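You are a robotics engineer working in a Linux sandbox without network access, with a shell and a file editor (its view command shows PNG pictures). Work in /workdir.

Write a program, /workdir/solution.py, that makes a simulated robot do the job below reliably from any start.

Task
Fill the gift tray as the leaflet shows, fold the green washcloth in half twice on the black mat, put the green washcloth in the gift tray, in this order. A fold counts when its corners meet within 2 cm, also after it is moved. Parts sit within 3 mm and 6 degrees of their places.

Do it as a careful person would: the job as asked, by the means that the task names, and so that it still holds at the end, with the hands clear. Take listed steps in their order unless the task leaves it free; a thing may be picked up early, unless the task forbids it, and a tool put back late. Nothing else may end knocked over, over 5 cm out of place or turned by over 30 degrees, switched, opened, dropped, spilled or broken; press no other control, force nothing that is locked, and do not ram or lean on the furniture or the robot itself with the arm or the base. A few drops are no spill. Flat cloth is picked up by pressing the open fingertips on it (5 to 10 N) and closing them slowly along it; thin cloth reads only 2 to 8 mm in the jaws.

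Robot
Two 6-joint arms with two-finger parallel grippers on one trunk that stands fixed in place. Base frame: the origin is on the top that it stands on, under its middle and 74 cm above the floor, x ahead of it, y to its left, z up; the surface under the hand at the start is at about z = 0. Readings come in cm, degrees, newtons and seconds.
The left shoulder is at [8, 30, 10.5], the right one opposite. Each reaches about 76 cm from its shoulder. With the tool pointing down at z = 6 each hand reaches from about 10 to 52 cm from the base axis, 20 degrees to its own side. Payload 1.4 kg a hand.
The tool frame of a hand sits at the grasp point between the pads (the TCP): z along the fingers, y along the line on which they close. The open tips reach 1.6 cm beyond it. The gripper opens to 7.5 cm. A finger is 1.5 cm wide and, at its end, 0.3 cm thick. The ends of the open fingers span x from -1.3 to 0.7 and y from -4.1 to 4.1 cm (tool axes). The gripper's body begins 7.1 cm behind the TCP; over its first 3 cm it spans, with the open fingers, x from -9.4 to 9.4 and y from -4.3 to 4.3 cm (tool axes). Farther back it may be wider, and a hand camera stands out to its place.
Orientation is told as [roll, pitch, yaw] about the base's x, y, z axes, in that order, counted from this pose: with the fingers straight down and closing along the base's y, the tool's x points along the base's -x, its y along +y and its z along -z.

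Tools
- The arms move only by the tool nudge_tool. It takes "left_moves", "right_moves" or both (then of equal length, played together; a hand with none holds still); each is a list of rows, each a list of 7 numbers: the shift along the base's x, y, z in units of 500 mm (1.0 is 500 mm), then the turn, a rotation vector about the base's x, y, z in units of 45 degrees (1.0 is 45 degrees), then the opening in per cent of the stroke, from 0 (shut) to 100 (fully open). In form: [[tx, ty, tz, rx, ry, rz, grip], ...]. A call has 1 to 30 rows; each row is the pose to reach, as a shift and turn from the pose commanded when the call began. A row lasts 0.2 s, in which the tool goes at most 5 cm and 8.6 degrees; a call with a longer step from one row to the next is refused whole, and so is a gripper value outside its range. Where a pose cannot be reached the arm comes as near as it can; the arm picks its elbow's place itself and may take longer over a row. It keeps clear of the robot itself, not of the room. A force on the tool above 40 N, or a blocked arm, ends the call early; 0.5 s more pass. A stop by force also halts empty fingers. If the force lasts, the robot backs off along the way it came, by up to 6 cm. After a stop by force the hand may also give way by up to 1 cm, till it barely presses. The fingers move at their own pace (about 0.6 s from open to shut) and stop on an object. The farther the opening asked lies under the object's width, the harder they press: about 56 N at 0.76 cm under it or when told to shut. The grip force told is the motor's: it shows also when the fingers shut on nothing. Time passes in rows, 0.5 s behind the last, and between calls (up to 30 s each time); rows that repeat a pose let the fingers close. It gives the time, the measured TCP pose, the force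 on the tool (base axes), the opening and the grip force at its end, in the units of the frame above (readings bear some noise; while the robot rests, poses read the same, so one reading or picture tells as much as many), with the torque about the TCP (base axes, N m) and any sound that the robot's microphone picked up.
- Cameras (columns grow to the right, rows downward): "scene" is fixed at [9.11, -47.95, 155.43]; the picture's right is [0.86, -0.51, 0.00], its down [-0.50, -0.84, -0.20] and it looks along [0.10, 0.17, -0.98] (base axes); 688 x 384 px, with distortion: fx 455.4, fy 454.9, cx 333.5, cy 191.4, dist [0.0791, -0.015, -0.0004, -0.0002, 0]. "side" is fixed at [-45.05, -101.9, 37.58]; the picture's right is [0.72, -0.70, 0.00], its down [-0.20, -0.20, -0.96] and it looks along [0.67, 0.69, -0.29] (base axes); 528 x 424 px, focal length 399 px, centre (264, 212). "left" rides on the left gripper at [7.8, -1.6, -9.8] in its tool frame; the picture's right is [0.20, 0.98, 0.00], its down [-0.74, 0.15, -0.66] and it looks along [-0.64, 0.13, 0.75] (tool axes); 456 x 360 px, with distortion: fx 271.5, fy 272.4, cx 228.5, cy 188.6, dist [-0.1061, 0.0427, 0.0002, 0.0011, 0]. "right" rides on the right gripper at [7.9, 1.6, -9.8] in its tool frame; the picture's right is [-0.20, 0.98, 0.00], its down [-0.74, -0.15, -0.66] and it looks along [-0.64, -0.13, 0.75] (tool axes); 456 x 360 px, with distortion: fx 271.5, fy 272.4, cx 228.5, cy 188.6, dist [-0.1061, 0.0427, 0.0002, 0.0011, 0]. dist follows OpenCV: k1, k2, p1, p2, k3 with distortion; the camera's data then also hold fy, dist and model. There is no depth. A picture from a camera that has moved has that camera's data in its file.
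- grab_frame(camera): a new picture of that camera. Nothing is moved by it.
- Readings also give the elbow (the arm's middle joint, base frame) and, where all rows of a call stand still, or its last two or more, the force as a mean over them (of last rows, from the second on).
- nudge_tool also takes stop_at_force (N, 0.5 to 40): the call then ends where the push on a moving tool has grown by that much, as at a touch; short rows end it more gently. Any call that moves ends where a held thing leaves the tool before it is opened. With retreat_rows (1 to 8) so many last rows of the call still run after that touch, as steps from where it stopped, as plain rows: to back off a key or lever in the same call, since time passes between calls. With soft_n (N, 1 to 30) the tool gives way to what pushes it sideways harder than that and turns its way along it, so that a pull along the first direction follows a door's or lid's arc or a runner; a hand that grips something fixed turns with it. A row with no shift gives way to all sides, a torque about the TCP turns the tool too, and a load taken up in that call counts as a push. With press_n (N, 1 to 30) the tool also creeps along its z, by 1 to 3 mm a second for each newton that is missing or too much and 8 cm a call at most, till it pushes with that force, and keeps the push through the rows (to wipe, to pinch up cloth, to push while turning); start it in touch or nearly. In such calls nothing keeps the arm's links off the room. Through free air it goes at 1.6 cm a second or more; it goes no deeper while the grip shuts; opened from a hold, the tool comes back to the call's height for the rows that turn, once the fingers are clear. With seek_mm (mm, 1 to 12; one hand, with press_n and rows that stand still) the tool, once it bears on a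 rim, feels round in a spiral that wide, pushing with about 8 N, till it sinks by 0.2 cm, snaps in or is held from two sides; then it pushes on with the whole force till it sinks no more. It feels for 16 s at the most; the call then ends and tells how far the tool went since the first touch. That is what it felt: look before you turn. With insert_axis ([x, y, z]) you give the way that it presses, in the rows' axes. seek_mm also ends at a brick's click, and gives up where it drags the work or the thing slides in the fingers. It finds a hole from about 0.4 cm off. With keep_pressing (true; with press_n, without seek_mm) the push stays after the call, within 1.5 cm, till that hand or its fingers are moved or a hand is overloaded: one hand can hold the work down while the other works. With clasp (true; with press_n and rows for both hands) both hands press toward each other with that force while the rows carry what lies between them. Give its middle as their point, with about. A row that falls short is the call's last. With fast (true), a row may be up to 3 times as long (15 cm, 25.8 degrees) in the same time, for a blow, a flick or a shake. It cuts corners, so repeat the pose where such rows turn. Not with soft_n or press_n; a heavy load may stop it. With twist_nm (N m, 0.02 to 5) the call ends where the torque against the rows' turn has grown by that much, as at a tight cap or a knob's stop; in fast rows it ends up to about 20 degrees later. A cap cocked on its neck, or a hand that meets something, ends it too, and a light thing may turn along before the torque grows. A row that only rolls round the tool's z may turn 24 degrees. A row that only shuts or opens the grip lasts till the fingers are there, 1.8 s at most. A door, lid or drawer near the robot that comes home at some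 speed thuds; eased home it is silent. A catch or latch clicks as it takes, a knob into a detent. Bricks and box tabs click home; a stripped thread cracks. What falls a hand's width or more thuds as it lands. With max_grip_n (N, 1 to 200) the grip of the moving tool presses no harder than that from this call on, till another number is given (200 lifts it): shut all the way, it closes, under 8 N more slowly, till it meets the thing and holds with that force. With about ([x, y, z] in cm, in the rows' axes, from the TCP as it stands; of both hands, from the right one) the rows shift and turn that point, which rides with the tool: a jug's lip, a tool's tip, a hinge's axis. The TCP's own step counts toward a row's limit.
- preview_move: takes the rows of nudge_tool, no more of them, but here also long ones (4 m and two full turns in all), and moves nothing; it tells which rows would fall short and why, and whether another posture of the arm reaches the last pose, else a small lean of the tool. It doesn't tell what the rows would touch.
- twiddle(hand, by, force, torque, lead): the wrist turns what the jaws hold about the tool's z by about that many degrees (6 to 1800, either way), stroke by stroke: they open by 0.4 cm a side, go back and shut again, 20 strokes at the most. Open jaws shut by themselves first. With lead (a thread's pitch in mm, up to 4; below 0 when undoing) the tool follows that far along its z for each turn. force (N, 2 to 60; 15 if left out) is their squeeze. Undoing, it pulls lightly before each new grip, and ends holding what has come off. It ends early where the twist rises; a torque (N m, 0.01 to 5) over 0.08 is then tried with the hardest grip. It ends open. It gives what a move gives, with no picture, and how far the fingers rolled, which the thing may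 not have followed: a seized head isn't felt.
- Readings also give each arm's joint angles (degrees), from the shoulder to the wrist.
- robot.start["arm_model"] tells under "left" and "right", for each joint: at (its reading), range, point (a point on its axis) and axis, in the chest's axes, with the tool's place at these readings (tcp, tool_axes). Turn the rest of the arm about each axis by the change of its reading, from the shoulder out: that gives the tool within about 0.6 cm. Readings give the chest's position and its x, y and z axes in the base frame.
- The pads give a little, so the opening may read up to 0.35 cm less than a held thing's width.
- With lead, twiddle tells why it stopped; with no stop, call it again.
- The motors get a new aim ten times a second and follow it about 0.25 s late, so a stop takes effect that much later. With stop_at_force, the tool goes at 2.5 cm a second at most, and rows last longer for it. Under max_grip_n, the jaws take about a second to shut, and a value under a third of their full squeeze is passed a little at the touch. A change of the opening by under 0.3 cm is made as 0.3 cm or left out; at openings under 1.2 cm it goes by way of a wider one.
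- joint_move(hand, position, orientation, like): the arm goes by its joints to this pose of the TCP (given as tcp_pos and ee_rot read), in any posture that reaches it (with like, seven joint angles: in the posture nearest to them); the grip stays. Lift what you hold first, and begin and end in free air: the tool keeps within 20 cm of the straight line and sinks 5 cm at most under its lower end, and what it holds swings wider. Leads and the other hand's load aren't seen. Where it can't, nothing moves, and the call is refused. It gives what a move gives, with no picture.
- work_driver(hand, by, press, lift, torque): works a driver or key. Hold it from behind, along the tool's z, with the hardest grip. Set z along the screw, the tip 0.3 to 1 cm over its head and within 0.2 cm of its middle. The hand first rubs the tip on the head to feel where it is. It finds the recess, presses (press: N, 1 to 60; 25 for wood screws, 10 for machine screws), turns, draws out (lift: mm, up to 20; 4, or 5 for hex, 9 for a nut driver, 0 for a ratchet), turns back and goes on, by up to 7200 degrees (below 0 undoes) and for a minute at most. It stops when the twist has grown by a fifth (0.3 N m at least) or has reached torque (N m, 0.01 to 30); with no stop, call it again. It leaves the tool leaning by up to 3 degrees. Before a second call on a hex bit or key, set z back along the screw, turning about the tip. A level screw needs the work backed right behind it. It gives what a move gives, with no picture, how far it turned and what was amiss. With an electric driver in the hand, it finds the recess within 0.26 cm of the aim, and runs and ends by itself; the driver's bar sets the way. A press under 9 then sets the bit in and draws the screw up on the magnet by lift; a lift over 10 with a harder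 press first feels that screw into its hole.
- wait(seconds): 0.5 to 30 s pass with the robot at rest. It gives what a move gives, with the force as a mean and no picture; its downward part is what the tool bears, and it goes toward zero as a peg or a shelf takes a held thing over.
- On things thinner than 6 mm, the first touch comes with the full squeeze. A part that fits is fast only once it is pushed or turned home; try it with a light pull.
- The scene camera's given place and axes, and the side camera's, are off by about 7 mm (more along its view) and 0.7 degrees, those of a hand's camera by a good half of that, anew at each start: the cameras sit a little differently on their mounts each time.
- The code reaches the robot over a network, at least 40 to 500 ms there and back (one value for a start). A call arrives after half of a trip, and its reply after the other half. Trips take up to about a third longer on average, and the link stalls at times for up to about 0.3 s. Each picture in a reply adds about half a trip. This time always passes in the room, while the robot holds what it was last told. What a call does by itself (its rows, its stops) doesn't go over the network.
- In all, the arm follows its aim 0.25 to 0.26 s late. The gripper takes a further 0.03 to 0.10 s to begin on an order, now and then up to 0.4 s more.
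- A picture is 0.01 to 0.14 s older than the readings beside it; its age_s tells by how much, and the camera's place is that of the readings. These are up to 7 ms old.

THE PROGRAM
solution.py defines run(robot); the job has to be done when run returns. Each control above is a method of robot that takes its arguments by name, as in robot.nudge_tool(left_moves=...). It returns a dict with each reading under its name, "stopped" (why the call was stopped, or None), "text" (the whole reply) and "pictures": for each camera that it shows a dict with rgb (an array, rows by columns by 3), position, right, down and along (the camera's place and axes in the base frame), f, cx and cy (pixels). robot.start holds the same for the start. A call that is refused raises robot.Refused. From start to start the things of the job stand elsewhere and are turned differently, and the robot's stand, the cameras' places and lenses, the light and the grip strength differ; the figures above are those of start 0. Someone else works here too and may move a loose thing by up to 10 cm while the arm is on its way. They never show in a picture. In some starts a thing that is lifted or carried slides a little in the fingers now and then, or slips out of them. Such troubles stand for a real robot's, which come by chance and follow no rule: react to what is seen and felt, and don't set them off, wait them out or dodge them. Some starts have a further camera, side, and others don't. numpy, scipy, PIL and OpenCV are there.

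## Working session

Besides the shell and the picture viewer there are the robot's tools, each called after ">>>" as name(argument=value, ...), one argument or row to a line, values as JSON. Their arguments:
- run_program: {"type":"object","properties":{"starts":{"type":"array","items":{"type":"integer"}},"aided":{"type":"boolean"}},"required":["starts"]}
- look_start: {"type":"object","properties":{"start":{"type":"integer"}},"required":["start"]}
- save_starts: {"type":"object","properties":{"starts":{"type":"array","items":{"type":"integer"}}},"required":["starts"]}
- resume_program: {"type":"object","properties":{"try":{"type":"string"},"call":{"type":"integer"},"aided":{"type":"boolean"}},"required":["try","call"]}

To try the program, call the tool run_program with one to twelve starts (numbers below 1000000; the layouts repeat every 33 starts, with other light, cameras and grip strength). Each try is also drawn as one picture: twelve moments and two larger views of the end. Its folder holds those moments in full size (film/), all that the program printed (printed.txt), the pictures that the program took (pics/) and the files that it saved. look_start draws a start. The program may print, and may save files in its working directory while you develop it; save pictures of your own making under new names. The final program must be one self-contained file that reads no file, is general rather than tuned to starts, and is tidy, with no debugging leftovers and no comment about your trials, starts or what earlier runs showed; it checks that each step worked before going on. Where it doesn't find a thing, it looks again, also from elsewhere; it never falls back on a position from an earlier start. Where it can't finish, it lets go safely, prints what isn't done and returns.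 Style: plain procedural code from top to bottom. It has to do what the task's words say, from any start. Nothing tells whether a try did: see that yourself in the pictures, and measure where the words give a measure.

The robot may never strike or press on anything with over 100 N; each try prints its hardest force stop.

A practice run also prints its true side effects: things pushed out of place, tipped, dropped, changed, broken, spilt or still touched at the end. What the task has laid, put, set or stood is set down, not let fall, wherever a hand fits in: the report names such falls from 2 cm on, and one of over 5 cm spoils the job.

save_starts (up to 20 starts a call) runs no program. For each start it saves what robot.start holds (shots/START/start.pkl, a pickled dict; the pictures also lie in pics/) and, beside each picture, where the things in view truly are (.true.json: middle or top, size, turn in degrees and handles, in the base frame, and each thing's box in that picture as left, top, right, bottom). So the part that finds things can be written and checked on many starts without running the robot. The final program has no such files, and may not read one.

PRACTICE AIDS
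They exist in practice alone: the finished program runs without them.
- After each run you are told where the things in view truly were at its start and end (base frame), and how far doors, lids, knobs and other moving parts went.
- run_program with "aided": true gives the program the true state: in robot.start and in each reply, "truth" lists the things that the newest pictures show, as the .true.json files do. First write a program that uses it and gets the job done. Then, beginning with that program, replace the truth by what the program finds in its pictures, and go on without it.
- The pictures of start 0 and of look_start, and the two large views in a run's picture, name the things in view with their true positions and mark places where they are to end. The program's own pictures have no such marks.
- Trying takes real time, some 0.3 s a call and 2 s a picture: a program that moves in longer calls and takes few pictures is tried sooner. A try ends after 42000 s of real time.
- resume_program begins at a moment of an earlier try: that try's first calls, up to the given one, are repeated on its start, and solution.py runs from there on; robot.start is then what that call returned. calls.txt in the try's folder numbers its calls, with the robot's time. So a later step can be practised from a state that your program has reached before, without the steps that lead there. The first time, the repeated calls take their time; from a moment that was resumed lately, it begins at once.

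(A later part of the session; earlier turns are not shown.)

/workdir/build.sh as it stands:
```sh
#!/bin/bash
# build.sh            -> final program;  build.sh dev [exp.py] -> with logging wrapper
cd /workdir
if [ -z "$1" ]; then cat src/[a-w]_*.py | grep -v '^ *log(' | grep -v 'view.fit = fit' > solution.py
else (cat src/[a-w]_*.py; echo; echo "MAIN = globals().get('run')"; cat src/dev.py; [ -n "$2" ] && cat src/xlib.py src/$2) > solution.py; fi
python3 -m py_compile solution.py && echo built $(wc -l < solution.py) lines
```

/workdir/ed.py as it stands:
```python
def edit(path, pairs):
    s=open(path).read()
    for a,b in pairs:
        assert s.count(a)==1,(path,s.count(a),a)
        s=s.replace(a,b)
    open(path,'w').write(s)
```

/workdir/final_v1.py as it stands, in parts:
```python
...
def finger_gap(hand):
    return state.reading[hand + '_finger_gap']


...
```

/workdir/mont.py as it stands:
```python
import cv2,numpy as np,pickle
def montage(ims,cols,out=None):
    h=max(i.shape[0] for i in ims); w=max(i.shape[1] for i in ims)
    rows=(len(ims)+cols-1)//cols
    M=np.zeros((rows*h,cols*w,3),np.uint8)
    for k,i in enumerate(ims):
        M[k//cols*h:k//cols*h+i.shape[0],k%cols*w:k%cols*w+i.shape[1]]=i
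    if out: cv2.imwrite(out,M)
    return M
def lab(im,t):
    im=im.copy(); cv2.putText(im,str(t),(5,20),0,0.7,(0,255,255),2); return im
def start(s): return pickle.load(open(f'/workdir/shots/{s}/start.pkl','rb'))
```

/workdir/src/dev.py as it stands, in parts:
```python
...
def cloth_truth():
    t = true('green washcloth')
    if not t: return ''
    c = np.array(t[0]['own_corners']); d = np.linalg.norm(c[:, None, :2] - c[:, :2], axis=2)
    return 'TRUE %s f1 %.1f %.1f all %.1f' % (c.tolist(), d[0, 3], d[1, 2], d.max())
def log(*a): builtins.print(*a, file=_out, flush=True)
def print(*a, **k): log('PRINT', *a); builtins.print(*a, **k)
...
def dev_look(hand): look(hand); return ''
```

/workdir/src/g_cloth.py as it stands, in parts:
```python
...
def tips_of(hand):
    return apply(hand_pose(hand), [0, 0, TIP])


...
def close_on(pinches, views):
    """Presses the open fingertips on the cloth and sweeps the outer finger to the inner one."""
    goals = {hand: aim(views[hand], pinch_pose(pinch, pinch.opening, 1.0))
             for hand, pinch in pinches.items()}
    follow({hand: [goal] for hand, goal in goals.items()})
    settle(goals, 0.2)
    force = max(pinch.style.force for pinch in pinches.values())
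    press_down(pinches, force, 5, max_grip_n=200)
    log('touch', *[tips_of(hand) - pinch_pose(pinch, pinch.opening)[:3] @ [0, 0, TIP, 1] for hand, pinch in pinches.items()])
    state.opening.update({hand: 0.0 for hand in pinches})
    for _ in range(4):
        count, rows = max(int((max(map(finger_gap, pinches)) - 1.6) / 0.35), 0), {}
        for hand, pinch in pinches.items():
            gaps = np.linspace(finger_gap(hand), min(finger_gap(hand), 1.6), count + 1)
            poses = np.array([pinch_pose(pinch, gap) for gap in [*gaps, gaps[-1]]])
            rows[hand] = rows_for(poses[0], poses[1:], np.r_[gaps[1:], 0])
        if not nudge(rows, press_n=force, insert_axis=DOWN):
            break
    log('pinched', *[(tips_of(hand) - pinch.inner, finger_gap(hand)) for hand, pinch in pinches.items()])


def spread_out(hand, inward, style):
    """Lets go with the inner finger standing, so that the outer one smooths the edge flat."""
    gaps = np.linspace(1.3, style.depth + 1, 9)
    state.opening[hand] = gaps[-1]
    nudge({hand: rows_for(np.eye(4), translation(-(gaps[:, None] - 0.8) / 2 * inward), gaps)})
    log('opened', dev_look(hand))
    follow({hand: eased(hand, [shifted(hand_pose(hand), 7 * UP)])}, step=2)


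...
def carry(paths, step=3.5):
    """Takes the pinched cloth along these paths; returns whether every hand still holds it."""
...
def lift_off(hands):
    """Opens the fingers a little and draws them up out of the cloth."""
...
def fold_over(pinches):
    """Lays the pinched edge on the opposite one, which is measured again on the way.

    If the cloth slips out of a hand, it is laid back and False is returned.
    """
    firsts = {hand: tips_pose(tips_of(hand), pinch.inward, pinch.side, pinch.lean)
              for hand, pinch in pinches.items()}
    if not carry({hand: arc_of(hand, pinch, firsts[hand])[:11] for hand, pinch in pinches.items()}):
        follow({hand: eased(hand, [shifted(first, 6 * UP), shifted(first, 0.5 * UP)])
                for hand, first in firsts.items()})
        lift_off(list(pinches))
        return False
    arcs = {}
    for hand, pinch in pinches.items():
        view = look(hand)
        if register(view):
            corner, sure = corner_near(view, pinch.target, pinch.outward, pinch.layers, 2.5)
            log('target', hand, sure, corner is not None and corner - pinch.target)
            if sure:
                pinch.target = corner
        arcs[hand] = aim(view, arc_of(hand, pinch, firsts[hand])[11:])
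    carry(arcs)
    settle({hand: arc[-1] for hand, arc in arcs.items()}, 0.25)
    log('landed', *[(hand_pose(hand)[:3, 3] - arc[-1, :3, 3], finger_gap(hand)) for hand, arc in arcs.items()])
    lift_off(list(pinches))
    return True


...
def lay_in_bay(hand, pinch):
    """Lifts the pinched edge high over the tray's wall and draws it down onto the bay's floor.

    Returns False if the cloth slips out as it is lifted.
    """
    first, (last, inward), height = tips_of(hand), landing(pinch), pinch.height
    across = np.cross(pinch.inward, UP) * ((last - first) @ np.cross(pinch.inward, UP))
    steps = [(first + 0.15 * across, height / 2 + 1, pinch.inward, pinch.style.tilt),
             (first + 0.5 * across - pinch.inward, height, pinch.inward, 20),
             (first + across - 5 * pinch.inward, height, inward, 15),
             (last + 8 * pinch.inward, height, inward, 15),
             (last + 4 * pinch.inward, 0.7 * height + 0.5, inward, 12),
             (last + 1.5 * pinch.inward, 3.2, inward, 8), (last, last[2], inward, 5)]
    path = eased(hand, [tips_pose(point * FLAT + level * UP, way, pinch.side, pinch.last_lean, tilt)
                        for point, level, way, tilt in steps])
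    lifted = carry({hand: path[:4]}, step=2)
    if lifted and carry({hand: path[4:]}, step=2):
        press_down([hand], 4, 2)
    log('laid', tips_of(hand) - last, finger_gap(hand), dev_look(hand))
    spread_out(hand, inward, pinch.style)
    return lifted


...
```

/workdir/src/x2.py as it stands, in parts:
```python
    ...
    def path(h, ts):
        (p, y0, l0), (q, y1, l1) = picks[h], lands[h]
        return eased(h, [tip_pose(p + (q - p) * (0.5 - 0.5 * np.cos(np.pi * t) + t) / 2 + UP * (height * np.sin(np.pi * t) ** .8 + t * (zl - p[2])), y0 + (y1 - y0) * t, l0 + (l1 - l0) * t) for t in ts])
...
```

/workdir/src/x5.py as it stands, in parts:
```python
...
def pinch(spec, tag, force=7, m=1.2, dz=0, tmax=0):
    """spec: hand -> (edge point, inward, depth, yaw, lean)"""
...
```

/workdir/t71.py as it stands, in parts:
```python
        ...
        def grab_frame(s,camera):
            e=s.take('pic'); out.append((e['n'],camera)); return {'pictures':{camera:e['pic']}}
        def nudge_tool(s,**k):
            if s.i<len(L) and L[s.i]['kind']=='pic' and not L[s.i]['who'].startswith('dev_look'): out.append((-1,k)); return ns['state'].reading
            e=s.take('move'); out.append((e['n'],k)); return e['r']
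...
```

```bash
cd /workdir && python3 -c "
import cv2
from mont import *
d='runs/020_start112/pics/'
ims=[lab(cv2.imread(d+n+'.png'),n) for n in ['221_left','223_left','225_left','227_left','229_left','240_left','242_left','246_right','248_right']]
montage(ims,3,'v/a.png')
"; for r in 014 015 016 018 019; do echo == $r; python3 sm.py $r c 2>/dev/null | cut -c1-260; done
```

```text
== 014
3 f2 1 tr 2 g0.34/0.36 F1(-0.2 -0.8|0.0 -0.3) g0.7 [0.5 0.3|-0.3 -0.4|0.0 -0.8]=1.2 g1.12 [-0.2 0.4|-0.2 -0.7|0.1 -0.9]=1.3 
      WIPE 5 z 2.1 went [ 0.  -0.3 -0.3] moved [ 0.3 -0.7  0.1 -0.4  0.2 -0.5  0.3 -0.5]
10 f2 0 tr 0 g0.34/0.34 F1(-0.1 -0.8|0.0 -0.3) g0.95 [0.2 0.2|-0.2 0.0|0.2 -1.3]=1.5 g1.04 [-0.4 -0.7|-0.5 -0.7|-0.1 -2.0]=2.0 
      WIPE 2 z 2.9 went [ 0.3 -1.3 -0.6] moved [ 0.5 -1.3  0.5 -1.3  0.4 -1.4  0.7 -1.3]
11 f2 1 tr 1 g0.52/0.48 F1(-0.1 -0.9|-0.2 0.0) g0.64 [0.4 0.4|-0.5 0.1|0.2 -0.8]=1.2 g1.22 [-0.8 -1.3|-1.4 -1.2|-0.4 -2.2]=2.2 
      WIPE 5 z 2.2 went [ 0.1 -0.4 -0.3] moved [ 0.2 -0.9  0.2 -0.6  0.  -0.7  0.2 -0.7]
13 f2 2 tr 2 PRINT not done: the glass is not in its place g0.36/0.32 F1(0.0 -1.0|0.5 0.2) g0.76 [0.0 0.1|0.3 0.1|-0.2 -0.6]=0.9 g1.12 [-0.6 0.1|-0.2 0.2|-0.1 -0.6]=0.9 
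      WIPE 2 z 2.4 went [ 0.2 -0.3 -0.5] moved [ 0.2 -0.7  0.3 -0.7  0.4 -0.7  0.3 -0.7]
14 f2 2 tr 0 g0.35/0.57 F1(0.0 -0.8|0.1 -0.4) g0.76 [0.2 0.0|-0.2 -0.4|-0.1 -0.9]=0.9 g0.92 [-0.7 -1.0|-0.6 -1.3|-0.5 -1.7]=1.8 
      WIPE 2 z 3.0 went [ 0.2 -1.1 -0.5] moved [ 0.6 -1.1  0.5 -1.   0.6 -1.1  0.6 -1. ]
15 f2 3 tr 1 g0.36/0.55 F1(-0.2 -0.9|0.0 -0.3) g0.72 [0.1 -0.7|-0.2 0.0|-0.4 -1.7]=1.7 g0.82 [-1.3 -0.3|-0.8 0.1|-0.9 -1.4]=1.7 
      WIPE 5 z 2.4 went [ 0.1 -0.5 -0.3] moved [ 0.4 -0.9  0.3 -0.8  0.4 -1.   0.5 -0.9]
16 f2 0 tr 2 g0.34/0.37 F1(-0.1 -1.0|0.2 -0.6) g0.7 [0.2 0.2|-0.2 0.0|-0.1 -1.3]=1.5 g1.14 [-0.1 0.5|-0.3 0.2|0.2 -0.9]=1.4 
      WIPE 2 z 2.9 went [ 0.3 -1.3 -0.6] moved [ 0.6 -1.3  0.5 -1.2  0.6 -1.3  0.6 -1.3]
17 f2 1 tr 0 g0.54/0.62 F1(0.1 -1.1|0.2 -0.4) g0.76 [0.5 0.4|-0.2 -0.1|0.3 -0.8]=1.2 g1.19 [0.2 0.8|-0.4 0.2|0.8 -0.9]=1.8 
      WIPE 5 z 2.1 went [ 0.1 -0.5 -0.3] moved [ 0.3 -0.7  0.2 -0.5  0.3 -0.5  0.3 -0.4]
18 f2 2 tr 1 g0.35/0.37 F1(0.0 -0.9|0.0 -0.4) g0.75 [0.1 -0.2|-0.2 -0.5|-0.5 -0.7]=0.9 g1.2 [-0.5 -1.0|-0.5 -1.4|-0.6 -1.8]=1.9 
      WIPE 2 z 2.8 went [ 0.2 -1.3 -0.5] moved [ 0.7 -1.5  0.1 -0.4  0.8 -1.4  0.8 -1.4]
19 f2 3 tr 0 g0.59/0.26 g0.36/0.26 g0.65/0.26 g0.58/0.37 F1(0.0 -1.0|0.1 0.1) g0.77 [0.4 -0.5|0.2 0.0|0.3 -1.8]=1.8 g0.88 [2.0 -3.9|2.2 -2.9|2.5 -4.6]=5.2 
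      WIPE 5 z 2.2 went [ 0.2 -0.2 -0.4] moved [ 0.  -0.6 -0.1 -0.5  0.  -0.5 -0.1 -0.5]
20 f2 3 tr 2 g0.36/0.36 F1(-0.3 -0.9|0.0 -0.4) g0.84 [0.3 -0.8|-0.3 -0.2|-0.3 -1.7]=1.7 g1.0 [-0.6 -1.0|-0.5 -0.8|-0.2 -1.7]=1.7 
      WIPE 5 z 2.0 went [ 0.1 -0.3 -0.2] moved [ 0.3 -0.5  0.2 -0.4  0.1 -0.5  0.2 -0.5]
24 f2 0 tr 1 g0.62/0.34 F1(0.0 -0.9|0.6 0.0) g0.71 [0.3 0.5|0.1 -0.1|0.1 -0.5]=1.0 g1.08 [-0.7 0.7|-0.5 -0.1|-0.1 -0.3]=1.2 
      WIPE 2 z 2.4 went [ 0.4 -0.4 -0.5] moved [ 0.1 -0.5  0.  -0.4  0.2 -0.4  0.1 -0.4]
== 015
21 g0.35/0.35 F1(-0.2 -1.0|0.0 -0.4) g0.75 [0.2 0.0|-0.2 -0.5|-0.5 -0.8]=1.1 g1.1 [-0.5 -0.2|-0.3 -0.9|-0.5 -1.1]=1.2 PRINT Done: the tray is filled and the folded washcloth lies in it.
22 g0.34/0.35 F1(-0.1 -1.0|0.0 -0.3) g0.75 [0.2 -0.1|-0.2 -0.4|-0.3 -0.8]=0.9 g1.12 [-0.4 -0.4|-0.4 -0.6|-0.2 -0.8]=0.8 PRINT Done: the tray is filled and the folded washcloth lies in it.
23 PRINT Not done: fill the gift tray, fold the washcloth, fold it again, put it in the tray (the pink is not in its place).
25 g0.35/0.35 F1(0.0 -0.8|-0.2 -0.4) g0.77 [-0.2 -0.2|-0.4 -0.5|-0.6 -1.1]=1.3 g1.12 [-0.9 -0.2|-0.5 -0.7|-0.6 -1.1]=1.3 PRINT Done: the tray is filled and the folded washcloth lies in it.
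26 PRINT Not done: fill the gift tray, fold the washcloth, fold it again, put it in the tray (the glass is not in its place).
27 g0.42/0.36 F1(0.1 -0.9|-0.3 -0.1) g0.68 [0.1 0.0|-0.4 -0.1|0.1 -1.0]=1.0 g0.92 [-0.7 -1.2|-0.8 -1.0|-0.1 -1.8]=1.8 PRINT Done: the tray is filled and the folded washcloth lies in it.
28 g0.35/0.35 F1(-0.1 -0.9|0.2 -0.4) g0.74 [0.5 -0.2|-0.1 -0.4|-0.1 -0.9]=0.9 g1.13 [-0.3 -0.3|-0.2 -0.8|-0.2 -0.8]=0.8 PRINT Done: the tray is filled and the folded washcloth lies in it.
29 PRINT Not done: fill the gift tray, fold the washcloth, fold it again, put it in the tray (there is no room to take the glass).
30 g0.34/0.37 F1(0.0 -0.8|-0.1 -0.2) g0.74 [0.0 0.2|-0.3 -0.3|-0.5 -0.5]=0.9 g1.12 [-0.9 -0.3|-0.7 -0.5|-0.8 -0.7]=1.1 PRINT Done: the tray is filled and the folded washcloth lies in it.
31 g0.34/0.34 F1(-0.1 -0.9|0.0 -0.2) g0.74 [0.1 0.2|-0.2 -0.2|-0.2 -0.9]=1.1 g1.08 [-0.6 0.6|-0.5 0.1|0.1 -0.8]=1.6 PRINT Done: the tray is filled and the folded washcloth lies in it.
32 g0.34/0.36 F1(-0.1 -1.1|0.0 -0.2) g0.76 [0.1 -0.1|-0.2 -0.2|-0.3 -0.9]=0.9 g1.15 [-0.7 0.4|-0.5 -0.1|0.0 -0.9]=1.5 PRINT Done: the tray is filled and the folded washcloth lies in it.
46 g0.34/0.65 F1(-0.3 -1.2|-0.4 0.4) g0.72 [0.5 0.9|-0.4 0.3|-0.3 -0.5]=1.6 g1.1 [-0.2 0.6|-0.6 -0.4|-0.2 -1.0]=1.6 PRINT Done: the tray is filled and the folded washcloth lies in it.
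== 016
33
34
35
36
37
38
39
40
41
42
43
52
== 018
23 g0.51/0.55 F1(0.0 -1.0|0.3 -0.6) g0.76 [0.4 -0.1|0.0 -0.4|0.1 -1.1]=1.1 g1.1 [-0.4 0.1|-0.3 -0.5|-0.1 -0.6]=0.8 PRINT Done: the tray is filled and the folded washcloth lies in it.
26 g0.35/0.37 F1(0.1 -0.7|0.1 -0.3) g0.79 [0.3 -0.1|-0.1 -0.2|0.0 -1.2]=1.2 g1.13 [-0.2 0.3|-0.3 -0.3|0.3 -1.2]=1.6 PRINT Done: the tray is filled and the folded washcloth lies in it.
45 g0.51/0.36 F1(-0.1 -0.9|0.0 -0.2) g0.84 [0.5 0.2|-0.2 -0.2|0.3 -1.0]=1.2 g1.11 [-0.1 0.5|-0.3 -0.3|0.7 -0.9]=1.6 PRINT Done: the tray is filled and the folded washcloth lies in it.
55 g0.34/0.62 F1(0.1 -1.2|0.4 -0.4) g0.65 [0.3 -0.4|0.1 -0.5|-0.3 -0.9]=0.9 g1.12 [-0.3 -0.7|0.2 -1.0|-0.1 -1.2]=1.2 PRINT Done: the tray is filled and the folded washcloth lies in it.
56 g0.34/0.49 F1(0.1 -0.9|0.0 -0.2) g0.72 [0.1 0.1|-0.2 -0.1|-0.1 -1.0]=1.1 g1.12 [-0.4 0.1|-0.4 0.1|0.1 -0.7]=0.9 PRINT Done: the tray is filled and the folded washcloth lies in it.
57 g0.36/0.32 F1(-0.5 -1.2|0.6 0.4) g0.76 [0.4 0.7|0.3 0.2|-0.3 -0.5]=1.4 g1.15 [-0.2 0.5|-0.1 0.3|-0.5 -0.8]=1.3 PRINT Done: the tray is filled and the folded washcloth lies in it.
58 g0.34/0.36 F1(0.0 -0.8|0.2 -0.3) g0.83 [0.3 -0.1|-0.1 -0.4|0.0 -0.9]=0.9 g1.12 [-0.5 -0.3|-0.4 -0.7|-0.3 -0.9]=0.9 PRINT Done: the tray is filled and the folded washcloth lies in it.
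59 PRINT Not done: fill the gift tray, fold the washcloth, fold it again, put it in the tray (the glass is not in its place).
60 g0.53/0.35 F1(-0.1 -0.9|-0.2 -0.1) g0.77 [0.1 0.2|-0.3 -0.1|-0.4 -0.7]=1.0 g1.12 [-0.5 0.1|-0.5 -0.6|-0.3 -0.7]=0.8 PRINT Done: the tray is filled and the folded washcloth lies in it.
61 g0.34/0.36 F1(-0.3 -0.9|0.2 -0.4) g0.76 [0.3 -0.1|-0.1 -0.2|-0.1 -1.1]=1.1 g1.1 [-0.6 0.4|-0.5 -0.1|0.0 -1.0]=1.5 PRINT Done: the tray is filled and the folded washcloth lies in it.
62 PRINT Not done: fill the gift tray, fold the washcloth, fold it again, put it in the tray (there is no room to take the glass).
65 g0.35/0.35 F1(-0.1 -0.8|0.0 -0.3) g0.78 [0.0 0.1|-0.2 -0.2|-0.3 -1.1]=1.2 g1.11 [-0.6 0.4|-0.5 -0.1|0.0 -1.0]=1.5 PRINT Done: the tray is filled and the folded washcloth lies in it.
== 019
45 g0.36/0.36 F1(-0.1 -0.7|-0.1 -0.2) g0.78 [0.4 -0.2|-0.3 -0.2|0.0 -1.2]=1.2 g1.11 [0.0 0.1|-0.5 -0.1|0.2 -0.7]=0.9 PRINT Done: the tray is filled and the folded washcloth lies in it.
59 g0.46/0.56 F1(0.0 -0.8|-0.1 -0.1) g0.79 [0.2 0.1|-0.3 -0.1|0.0 -0.9]=1.0 g1.16 [-0.5 0.5|-0.5 0.0|0.2 -0.9]=1.6 PRINT Done: the tray is filled and the folded washcloth lies in it.
62 g0.32/0.34 F1(-0.2 -0.7|0.0 -0.2) g0.77 [0.2 0.1|-0.3 -0.3|-0.5 -0.8]=1.1 g1.12 [-0.6 0.2|-0.6 -0.2|-0.5 -0.7]=0.9 PRINT Done: the tray is filled and the folded washcloth lies in it.
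66 g0.53/0.36 F1(-0.1 -0.9|-0.2 -0.1) g0.59 [0.2 0.0|-0.4 -0.2|-0.3 -0.8]=0.9 g1.12 [-0.5 0.1|-0.6 -0.3|-0.3 -0.7]=0.8 PRINT Done: the tray is filled and the folded washcloth lies in it.
67 g0.35/0.53 F1(0.1 -0.7|-0.1 -0.3) g0.88 [0.3 -0.2|-0.3 -0.2|0.0 -1.3]=1.3 g1.08 [-0.4 0.6|-0.6 0.1|0.0 -0.9]=1.6 PRINT Done: the tray is filled and the folded washcloth lies in it.
68 g0.33/0.36 F1(-0.1 -0.9|0.1 -0.2) g0.81 [0.2 0.0|-0.1 -0.3|-0.2 -0.9]=1.0 g1.14 [-0.4 -0.3|-0.3 -0.7|-0.2 -1.0]=1.0 PRINT Done: the tray is filled and the folded washcloth lies in it.
70 g0.35/0.35 F1(-0.2 -0.9|-0.1 0.0) g0.81 [0.0 0.3|-0.3 0.0|-0.4 -0.8]=1.2 g1.13 [-0.8 0.5|-0.6 0.1|-0.3 -0.8]=1.4 PRINT Done: the tray is filled and the folded washcloth lies in it.
71 g0.51/0.36 F1(-0.2 -1.0|-0.2 0.0) g0.74 [0.1 0.1|-0.4 0.0|-0.2 -1.1]=1.2 g1.12 [-0.7 0.6|-0.5 0.3|-0.1 -0.7]=1.4 PRINT Done: the tray is filled and the folded washcloth lies in it.
72 g0.52/0.53 F1(0.0 -0.9|-0.2 -0.2) g0.71 [0.0 0.0|-0.5 -0.2|-0.2 -1.0]=1.0 g1.12 [-0.6 0.2|-0.6 0.0|-0.1 -0.7]=1.0 PRINT Done: the tray is filled and the folded washcloth lies in it.
73 g0.34/0.54 F1(-0.1 -1.0|0.0 -0.5) g0.62 [0.7 -0.5|-0.3 -0.5|0.1 -1.1]=1.1 g1.12 [0.4 -0.5|0.0 -0.9|0.4 -1.2]=1.3 PRINT Done: the tray is filled and the folded washcloth lies in it.
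74 g0.34/0.36 F1(-0.2 -1.0|-0.1 -0.2) g0.78 [0.0 -0.1|-0.3 -0.2|-0.2 -1.0]=1.0 g1.12 [-0.7 0.3|-0.6 0.1|-0.2 -0.6]=1.0 PRINT Done: the tray is filled and the folded washcloth lies in it.
75 g0.35/0.37 F1(-0.2 -0.8|0.0 -0.2) g0.81 [0.2 0.0|-0.3 -0.3|-0.1 -0.9]=0.9 g1.14 [-0.5 -0.1|-0.5 -0.6|-0.2 -0.8]=0.8 PRINT Done: the tray is filled and the folded washcloth lies in it.
```

View /workdir/v/a.png

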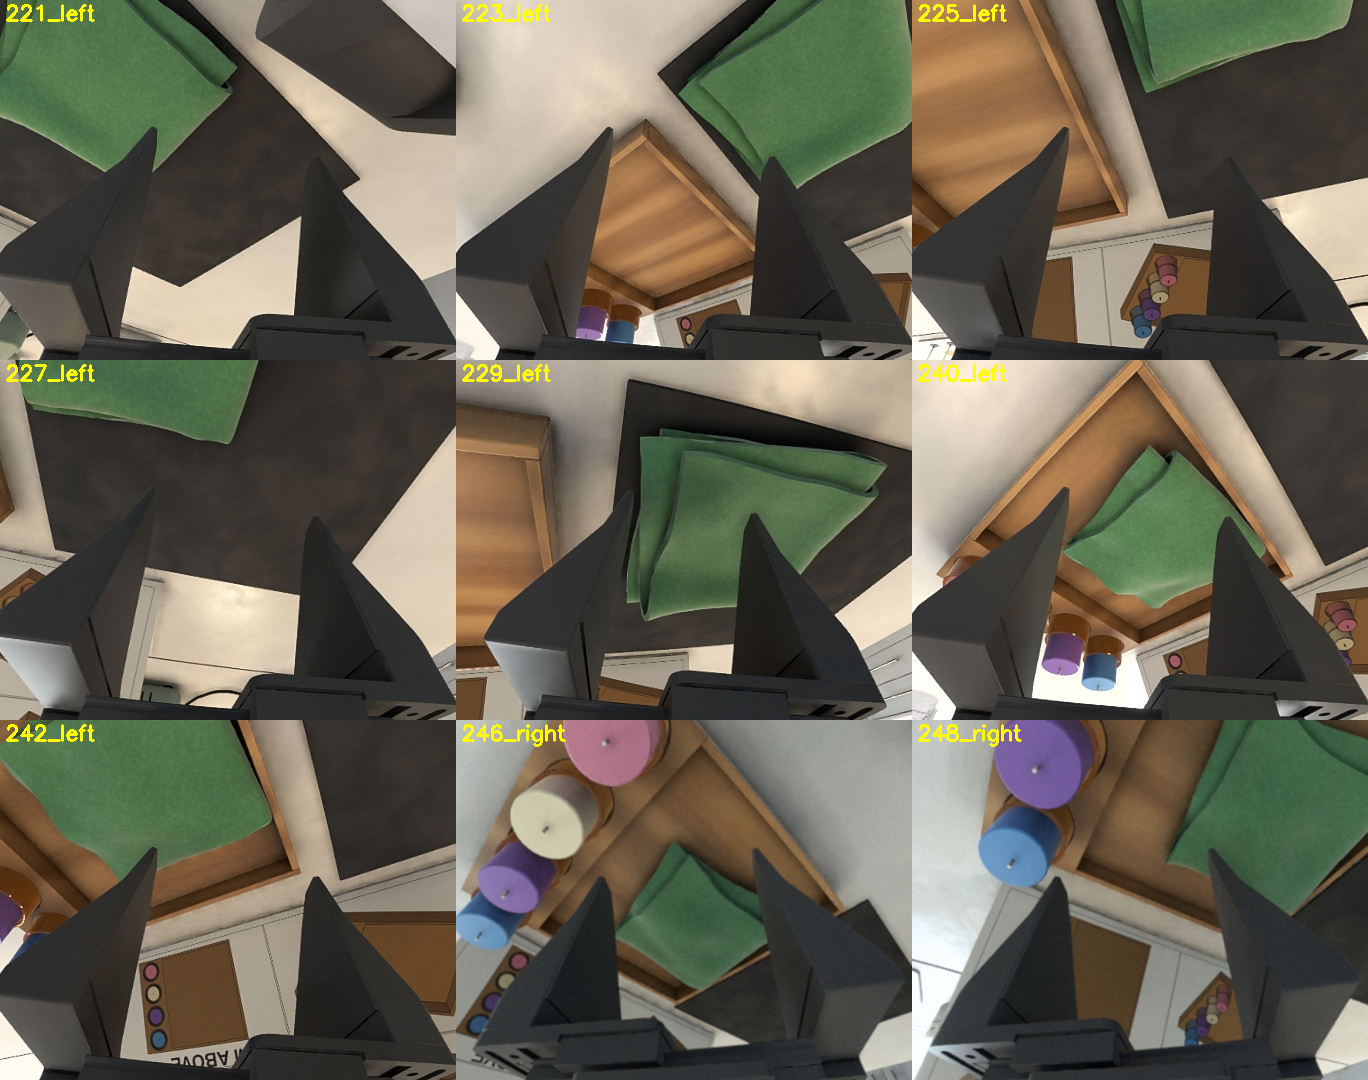

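```bash
cd /workdir && cat > solution.py <<'E'
def run(robot):
    s = robot.start
    def show(tag, r):
        print(tag, r['left_tcp_pos'], r['left_ee_rot'], r['left_force'], 'gap', r['left_finger_gap'])
    def cloth(tag):
        for cam in ('left', 'scene'):
            r = robot.grab_frame(camera=cam)
            t = [t for t in r['truth'] if t['name'] == 'green washcloth']
            if t:
                print(tag, cam, t[0]['own_corners'])
    show('pinched', s)
    cloth('pinched')
    for k in range(3):
        r = robot.nudge_tool(left_moves=[[0, 0, 0.03, 0, 0, 0, 0], [0, 0, 0.06, 0, 0, 0, 0]])
        show('up', r)
        cloth('up')
E
cat src/c_motion.py
```

```text
# ---------------------------------------------------------------- keeping clear

def hand_balls(hand, opening):
    """The hand as balls (x, y, z, radius) in the tool's frame."""
    balls = []
    for z, back, thick in ((1.6, -0.6, 0.3), (0.4, -1.5, 0.5), (-0.8, -2.4, 0.7), (-2, -3.3, 1.0),
                           (-3.4, -5.2, 1.5), (-4.8, -9.4, 2.1), (-7, -9.4, 2.2)):
        for x in np.linspace(back, 0.8, int(2.5 - back / 1.5)):
            balls += [[x, side * (opening / 2 + y), z, 0] for side in (1, -1) for y in (0, thick)]
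    balls += [[x, y, -7.6, 1.3] for x in (-8, -4.4, -1) for y in (-4, 0, 4)]
    balls += [[-4.4, 0, z, 3.3] for z in (-10, -13, -16.5)]
    camera = state.mount[hand][:3, 3]
    balls += [[*point, 0.7] for point in np.linspace([-1, 0, -11], camera, 4, endpoint=False)]
    return np.array(balls + [[*camera, 1.9]])


def to_post(points, foot, radius, height, axis=UP):
    along = (points - foot) @ axis
    out = norm(points - foot - along[..., None] * axis) - radius
    above = abs(along - height / 2) - height / 2
    return np.hypot(out.clip(0), above.clip(0)) + np.minimum(np.maximum(out, above), 0)


def to_box(points, pose, size):
    beyond = abs((points - pose[:3, 3]) @ pose[:3, :3]) - np.asarray(size) / 2
    return norm(np.maximum(beyond, 0)) + np.minimum(beyond.max(-1), 0)


def to_rod(points, first, last, radius):
    along = (last - first)[..., None, :]
    offset = points - first[..., None, :]
    share = np.clip((offset * along).sum(-1) / (along ** 2).sum(-1), 0, 1)
    return norm(offset - share[..., None] * along) - radius


def to_things(points, skip=()):
    """The distance from these points to the nearest thing around, other than those skipped."""
    away = [to_post(points, np.zeros(3), MAST_RADIUS, 150)]
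    away += [to_post(points, part.foot, SIZES[part.kind][0],
                     SIZES[part.kind][1] + WICK * (part.kind in CANDLES), part.axis)
             for part in state.parts if not any(part is other for other in skip)]
    boxes = {name: to_box(points, *box) for name, box in obstacles().items()}
    boxes['tray'] = np.maximum(boxes['tray'], -to_box(points, *bay_box()))
    return np.min(away + [distances for name, distances in boxes.items() if name not in skip], 0)


def clearance(hand, poses, opening, skip=(), load=None):
    """The least distance from the arm, and from what it holds, to the things around."""
    joints = joints_of(hand, poses)
    shoulder, elbow, wrist, centre = arm_points(hand, joints)
    balls = hand_balls(hand, opening)
    if load is not None:
        balls = np.vstack([balls, load])
    pitch = joints[..., 1:4].sum(-1) + ELBOW_OFFSET
    motor = centre + 6.5 * tilted(arm_plane(joints[..., 0])[0], pitch - np.pi / 2)
    arm = np.stack([motor, wrist, (2 * wrist + elbow) / 3, (wrist + 2 * elbow) / 3], -2)
    own = apply(poses, balls[:, :3])
    around = to_things(np.concatenate([own, arm], -2), skip) - np.r_[balls[:, 3], [4.2] * 4]
    itself = np.minimum(to_rod(own, shoulder, elbow, 4.0),
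                        to_post(own, state.base[hand] * FLAT, 5.0, 13))
    return np.minimum(around.min(-1), (itself - balls[:, 3]).min(-1))


def bay_box():
    """The free room over the floor of the tray's bay."""
    return flat_pose(known('tray')) @ translation(BAY_CENTRE), BAY_SIZE


def obstacles():
    boxes = {'tray': (shifted(flat_pose(known('tray')), UP * TRAY_SIZE[2] / 2), TRAY_SIZE)}
    for hand, base in state.base.items():
        boxes[hand + ' foot'] = translation(base * FLAT), FOOT_SIZE
    if state.leaflet is not None:
        for name, size in (('leaflet', LEAFLET_SIZE), ('prop', PROP_SIZE)):
            boxes[name] = state.leaflet @ translation(size * [0.5, 0, -0.5] + 0.5 * UP), size
    return boxes


# ---------------------------------------------------------------- moving

def between(first, last, count):
    """Evenly spaced poses after the first, up to the last."""
    shares = np.arange(1, count + 1)[:, None] / count
    turns = Rotation.from_rotvec(shares * turn_between(first, last), degrees=True).as_matrix()
    return make_pose(first[:3, 3] + shares * (last[:3, 3] - first[:3, 3]), turns @ first[:3, :3])


def eased(hand, poses):
    """The poses, tipped outward or inward by as little as brings them within reach."""
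    poses = np.array(poses)
    leans = np.radians(sorted(np.arange(-30, 70), key=abs))
    for k in np.flatnonzero(~reachable(hand, poses)):
        sideways = arm_plane(joints_of(hand, poses[k])[0])[1]
        turns = Rotation.from_rotvec(-leans[:, None] * sideways).as_matrix()
        options = make_pose(poses[k, :3, 3], turns @ poses[k, :3, :3])
        poses[k] = options[reachable(hand, options).argmax()]
    return poses


def follow(paths, step=3.5):
    """Moves the hands together through their lists of poses; returns why it stopped, if so."""
    reads = {hand: np.array([read_pose(hand), *pose_from(hand, read_joints(hand, np.array(path)))])
             for hand, path in paths.items()}
    sizes = np.max([np.maximum(norm(np.diff(read[:, :3, 3], axis=0)) / step,
                               norm(turn_between(read[:-1], read[1:])) / 7.5)
                    for read in reads.values()], 0)
    counts = np.maximum(np.ceil(sizes), 1).astype(int)
    dense = {hand: np.concatenate([read[:1], *map(between, read, read[1:], counts)])
             for hand, read in reads.items()}
    for first in range(0, counts.sum(), 30):
        rows = {hand: rows_for(poses[first], poses[first + 1:first + 31], state.opening[hand])
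                for hand, poses in dense.items()}
        if nudge(rows):
            break
    return state.reading['stopped']


def rows_for(origin, poses, openings):
    grips = np.clip(np.broadcast_to(openings, len(poses)) / OPEN * 100, 0, 100)
    shifts = poses[:, :3, 3] - origin[:3, 3]
    return np.column_stack([shifts / 50, turn_between(origin, poses) / 45, grips])


def still_rows(openings):
    return rows_for(np.eye(4), translation(np.zeros((len(openings), 3))), openings)


def nudge(rows, **options):
    moves = {hand + '_moves': np.round(table, 5).tolist() for hand, table in rows.items()}
    state.reading = state.robot.nudge_tool(**moves, **options)
    return state.reading['stopped']


def grip(hands, openings, **options):
    """Works the fingers through these openings while the hands stand still."""
    state.opening.update({hand: openings[-1] for hand in hands})
    return nudge({hand: still_rows(openings) for hand in hands}, **options)


def press_down(hands, force, rows, **options):
    """Lets the hands sink till they bear with this force, for the time of so many rows."""
    return nudge({hand: still_rows([state.opening[hand]] * rows) for hand in hands},
                 press_n=force, insert_axis=DOWN, **options)


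def settle(goals, within):
    """Makes up for the joints' sag and friction till the hands are this near to their goals."""
    for _ in range(3):
        off = {hand: [goal] for hand, goal in goals.items()
               if norm(hand_pose(hand)[:3, 3] - goal[:3, 3]) > within
               or norm(turn_between(hand_pose(hand), goal)) > 1}
        if not off:
            break
        follow(off)


def aim(view, pose):
    """The goal that brings the hand to a pose that was measured in its latest picture."""
    return hand_pose(view.camera) @ np.linalg.inv(tool_in(view)) @ pose


def swing_path(hand, first, last, height):
    """Up to this height, round the arm's base with the arm drawn in, and down to the last pose."""
    raised = eased(hand, [shifted(end, UP * max(height - end[2, 3], 0)) for end in (first, last)])
    joints = joints_of(hand, raised)
    offsets = raised[:, :3, 3] - state.base[hand]
    polar = np.column_stack([np.hypot(offsets[:, 0], offsets[:, 1]),
                             np.arctan2(offsets[:, 1], offsets[:, 0]), raised[:, 2, 3]])
    radius, angle, level = np.linspace(*polar, 61).T
    radius = radius.min() + (radius - radius.min()) ** 3 / max(np.ptp(radius), 0.01) ** 2
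    places = state.base[hand] * FLAT + radius[:, None] * arm_plane(angle)[0] + level[:, None] * UP
    across = make_pose(places, pose_from(hand, np.linspace(*joints, 61))[:, :3, :3])
    legs = [np.concatenate([[first], between(first, raised[0], 15)]), across,
            np.concatenate([raised[1:], between(raised[1], last, 15)])]
    return [eased(hand, leg) for leg in legs]


def thinned(leg):
    """As few of a fine path's poses as make rows of a brisk length."""
    lengths = np.maximum(norm(np.diff(leg[:, :3, 3], axis=0)) / 3.0,
                         norm(turn_between(leg[:-1], leg[1:])) / 6.3)
    gone = np.r_[0, np.cumsum(lengths)]
    marks = np.linspace(0, gone[-1], int(np.ceil(gone[-1] - 0.02)) + 1)[1:]
    return list(leg[abs(gone - marks[:, None]).argmin(1)])


def plan_travel(hand, goal, lowest, load):
    """A way to the goal at the lowest height that keeps clear of everything."""
    here, opening = hand_pose(hand), state.opening[hand]
    ends = clearance(hand, np.array([here, goal]), opening, load=load)
    needs = min(ends[0] - 0.3, 1.0), min(ends.min() + 1.0, 1.8), min(ends[1] - 0.3, 1.0)
    best_room, best = -np.inf, None
    for height in np.arange(max(min(here[2, 3], goal[2, 3], 25), lowest), 26, 1.5):
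        legs = swing_path(hand, here, goal, height)
        room = min(clearance(hand, leg, opening, load=load).min() - need
                   for leg, need in zip(legs, needs))
        if room > best_room + 0.05:
            best_room, best = room, legs
        if room >= 0:
            break
    up, across, down = (thinned(leg) for leg in best)
    return up + up[-1:] + across + (across[-1:] if down else []) + down + [goal]


def travel(goals, opening=None, load=None):
    """Takes one or both hands through free air to their goals, or till the load slips out."""
    if opening is not None:
        state.opening.update({hand: opening for hand in goals})
    for lowest in (0, 18):
        paths = {hand: plan_travel(hand, goal, lowest, load) for hand, goal in goals.items()}
        length = max(len(path) for path in paths.values())
        stopped = follow({hand: path + path[-1:] * (length - len(path))
                          for hand, path in paths.items()})
        if not stopped or load is not None and 'held' in stopped:
            return
    raise GiveUp("something is in the arm's way")


def heading(hand, point):
    """Yaw in degrees of the way from the arm's base to the point."""
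    return yaw_of(point - state.base[hand])
```

>>> resume_program(
  try="020_start112",
  call=199,
  aided=true,
)

```text
start 112: the program ran to its end; ended at 366 s after 11 calls; force stops 0; side effects: washcloth is still touched; picture: runs/021_start112/film.png
truly, at the start (base frame, cm): votive glass middle [11.4, -13.8, 1.8], turned 115.0 degrees; pink votive candle middle [21.2, -30.0, 3.4], turned 126.0 degrees; votive glass middle [27.4, -20.6, 1.8], turned 86.0 degrees; cream votive candle middle [40.4, -20.9, 3.4], turned -73.0 degrees; votive glass middle [54.9, -22.4, 1.8], turned 16.0 degrees; purple votive candle middle [33.2, -41.9, 3.4], turned 178.0 degrees; votive glass middle [31.2, -30.9, 1.8], turned 52.0 degrees; blue votive candle middle [22.0, -37.7, 3.4], turned 178.0 degrees; green washcloth middle [29.9, 31.4, 0.6], its own corners [[14.9, 45.6, 0.6], [15.6, 17.5, 0.6], [44.0, 17.7, 0.6], [43.3, 45.8, 0.6]], 100% lying open; black mat top [29.8, 31.5, 0.3], turned -90.0 degrees; gift tray top [28.8, 1.6, 0.6], turned -90.0 degrees; leaflet middle [56.3, 6.6, 13.3], turned -91.0 degrees; gift tray middle [28.8, -2.0, 1.4], turned -90.0 degrees; waxed wick middle [72.0, -30.7, 6.5], turned 90.0 degrees; waxed wick middle [72.0, -25.9, 6.5], turned 90.0 degrees; waxed wick middle [72.0, -35.5, 6.5], turned 90.0 degrees
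truly, at the end (base frame, cm): votive glass middle [25.7, -12.3, 3.4], turned 77.0 degrees; pink votive candle middle [19.7, -12.4, 5.5], turned 146.0 degrees; votive glass middle [19.7, -12.3, 3.4], turned 17.0 degrees; cream votive candle middle [25.7, -12.4, 5.5], turned -88.0 degrees; votive glass middle [31.8, -12.3, 3.4], turned 8.0 degrees; purple votive candle middle [31.8, -12.3, 5.5], turned -142.0 degrees; votive glass middle [37.7, -12.3, 3.4], turned 52.0 degrees; blue votive candle middle [37.6, -12.4, 5.5], turned -150.0 degrees; green washcloth middle [21.7, 22.9, 5.6], its own corners [[16.0, 20.9, 12.4], [16.7, 20.0, 9.6], [16.4, 19.3, 9.9], [17.3, 18.8, 10.1]], 17% lying open; black mat top [29.8, 31.5, 0.3], turned -90.0 degrees; gift tray top [28.8, 1.6, 0.6], turned -90.0 degrees; gift tray middle [28.8, -2.0, 1.4], turned -90.0 degrees; jar lid middle [12.2, -58.8, 8.4], turned -150.0 degrees; probe thermometer middle [9.4, -50.0, 0.9], turned 0.0 degrees; candle jar middle [12.2, -58.8, 4.5], turned -150.0 degrees; measuring jug middle [30.8, -65.0, 5.8], turned -110.0 degrees
pinched [18.95, 20.85, 3.29] [25.3, -4.5, 0.2] [-1.5, 1.4, 8.6] gap 0.94
pinched left [[16.3, 20.7, 4.4], [17.0, 19.7, 1.7], [16.7, 19.0, 2.0], [17.5, 18.5, 2.2]]
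pinched scene [[16.3, 20.7, 4.4], [17.0, 19.7, 1.7], [16.7, 19.0, 2.0], [17.5, 18.5, 2.2]]
up [18.63, 21.22, 5.17] [26.1, -3.7, 0.3] [0.0, 0.2, -1.5] gap 0.9
up left [[15.9, 20.9, 6.3], [16.7, 20.0, 3.5], [16.3, 19.3, 3.9], [17.2, 18.9, 4.1]]
up scene [[15.9, 20.9, 6.3], [16.7, 20.0, 3.5], [16.3, 19.3, 3.9], [17.2, 18.9, 4.1]]
up [18.65, 21.23, 8.11] [26.1, -3.8, 0.5] [-1.0, 3.7, -4.1] gap 0.9
up left [[15.9, 20.9, 9.2], [16.7, 20.1, 6.4], [16.4, 19.4, 6.8], [17.3, 18.9, 7.0]]
up scene [[15.9, 20.9, 9.2], [16.7, 20.1, 6.4], [16.4, 19.4, 6.8], [17.3, 18.9, 7.0]]
up [18.68, 21.24, 11.26] [26.1, -3.8, 0.6] [-0.7, 2.0, -4.0] gap 0.9
up left [[16.0, 20.9, 12.4], [16.7, 20.0, 9.6], [16.4, 19.3, 9.9], [17.3, 18.8, 10.1]]
up scene [[16.0, 20.9, 12.4], [16.7, 20.0, 9.6], [16.4, 19.3, 9.9], [17.3, 18.8, 10.1]]
```

```bash
cd /workdir && python3 - <<'E'
from ed import edit
edit('src/g_cloth.py', [
("    log('pinched', *[(tips_of(hand) - pinch.inner, finger_gap(hand)) for hand, pinch in pinches.items()])\n",
 "    log('pinched', *[(tips_of(hand) - pinch.inner, finger_gap(hand)) for hand, pinch in pinches.items()])\n    log('held', *[dev_look(hand) for hand in pinches], cloth_truth())\n"),
("    log('laid', tips_of(hand) - last, finger_gap(hand), dev_look(hand))\n", "    log('laid', tips_of(hand) - last, finger_gap(hand), dev_look(hand), cloth_truth())\n"),
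("    log('opened', dev_look(hand))\n", "    log('opened', dev_look(hand), cloth_truth())\n"),
("    lift_off(list(pinches))\n    return True\n", "    log('down', *[dev_look(hand) for hand in pinches], cloth_truth())\n    lift_off(list(pinches))\n    return True\n"),
("    if lifted and carry({hand: path[4:]}, step=2):\n", "    log('aloft', finger_gap(hand), dev_look(hand), cloth_truth())\n    if lifted and carry({hand: path[4:]}, step=2):\n"),
])
E
./build.sh && cmp solution.py final_v1.py && ./build.sh dev x9.py
```

```text
built 2039 lines
built 2134 lines
```

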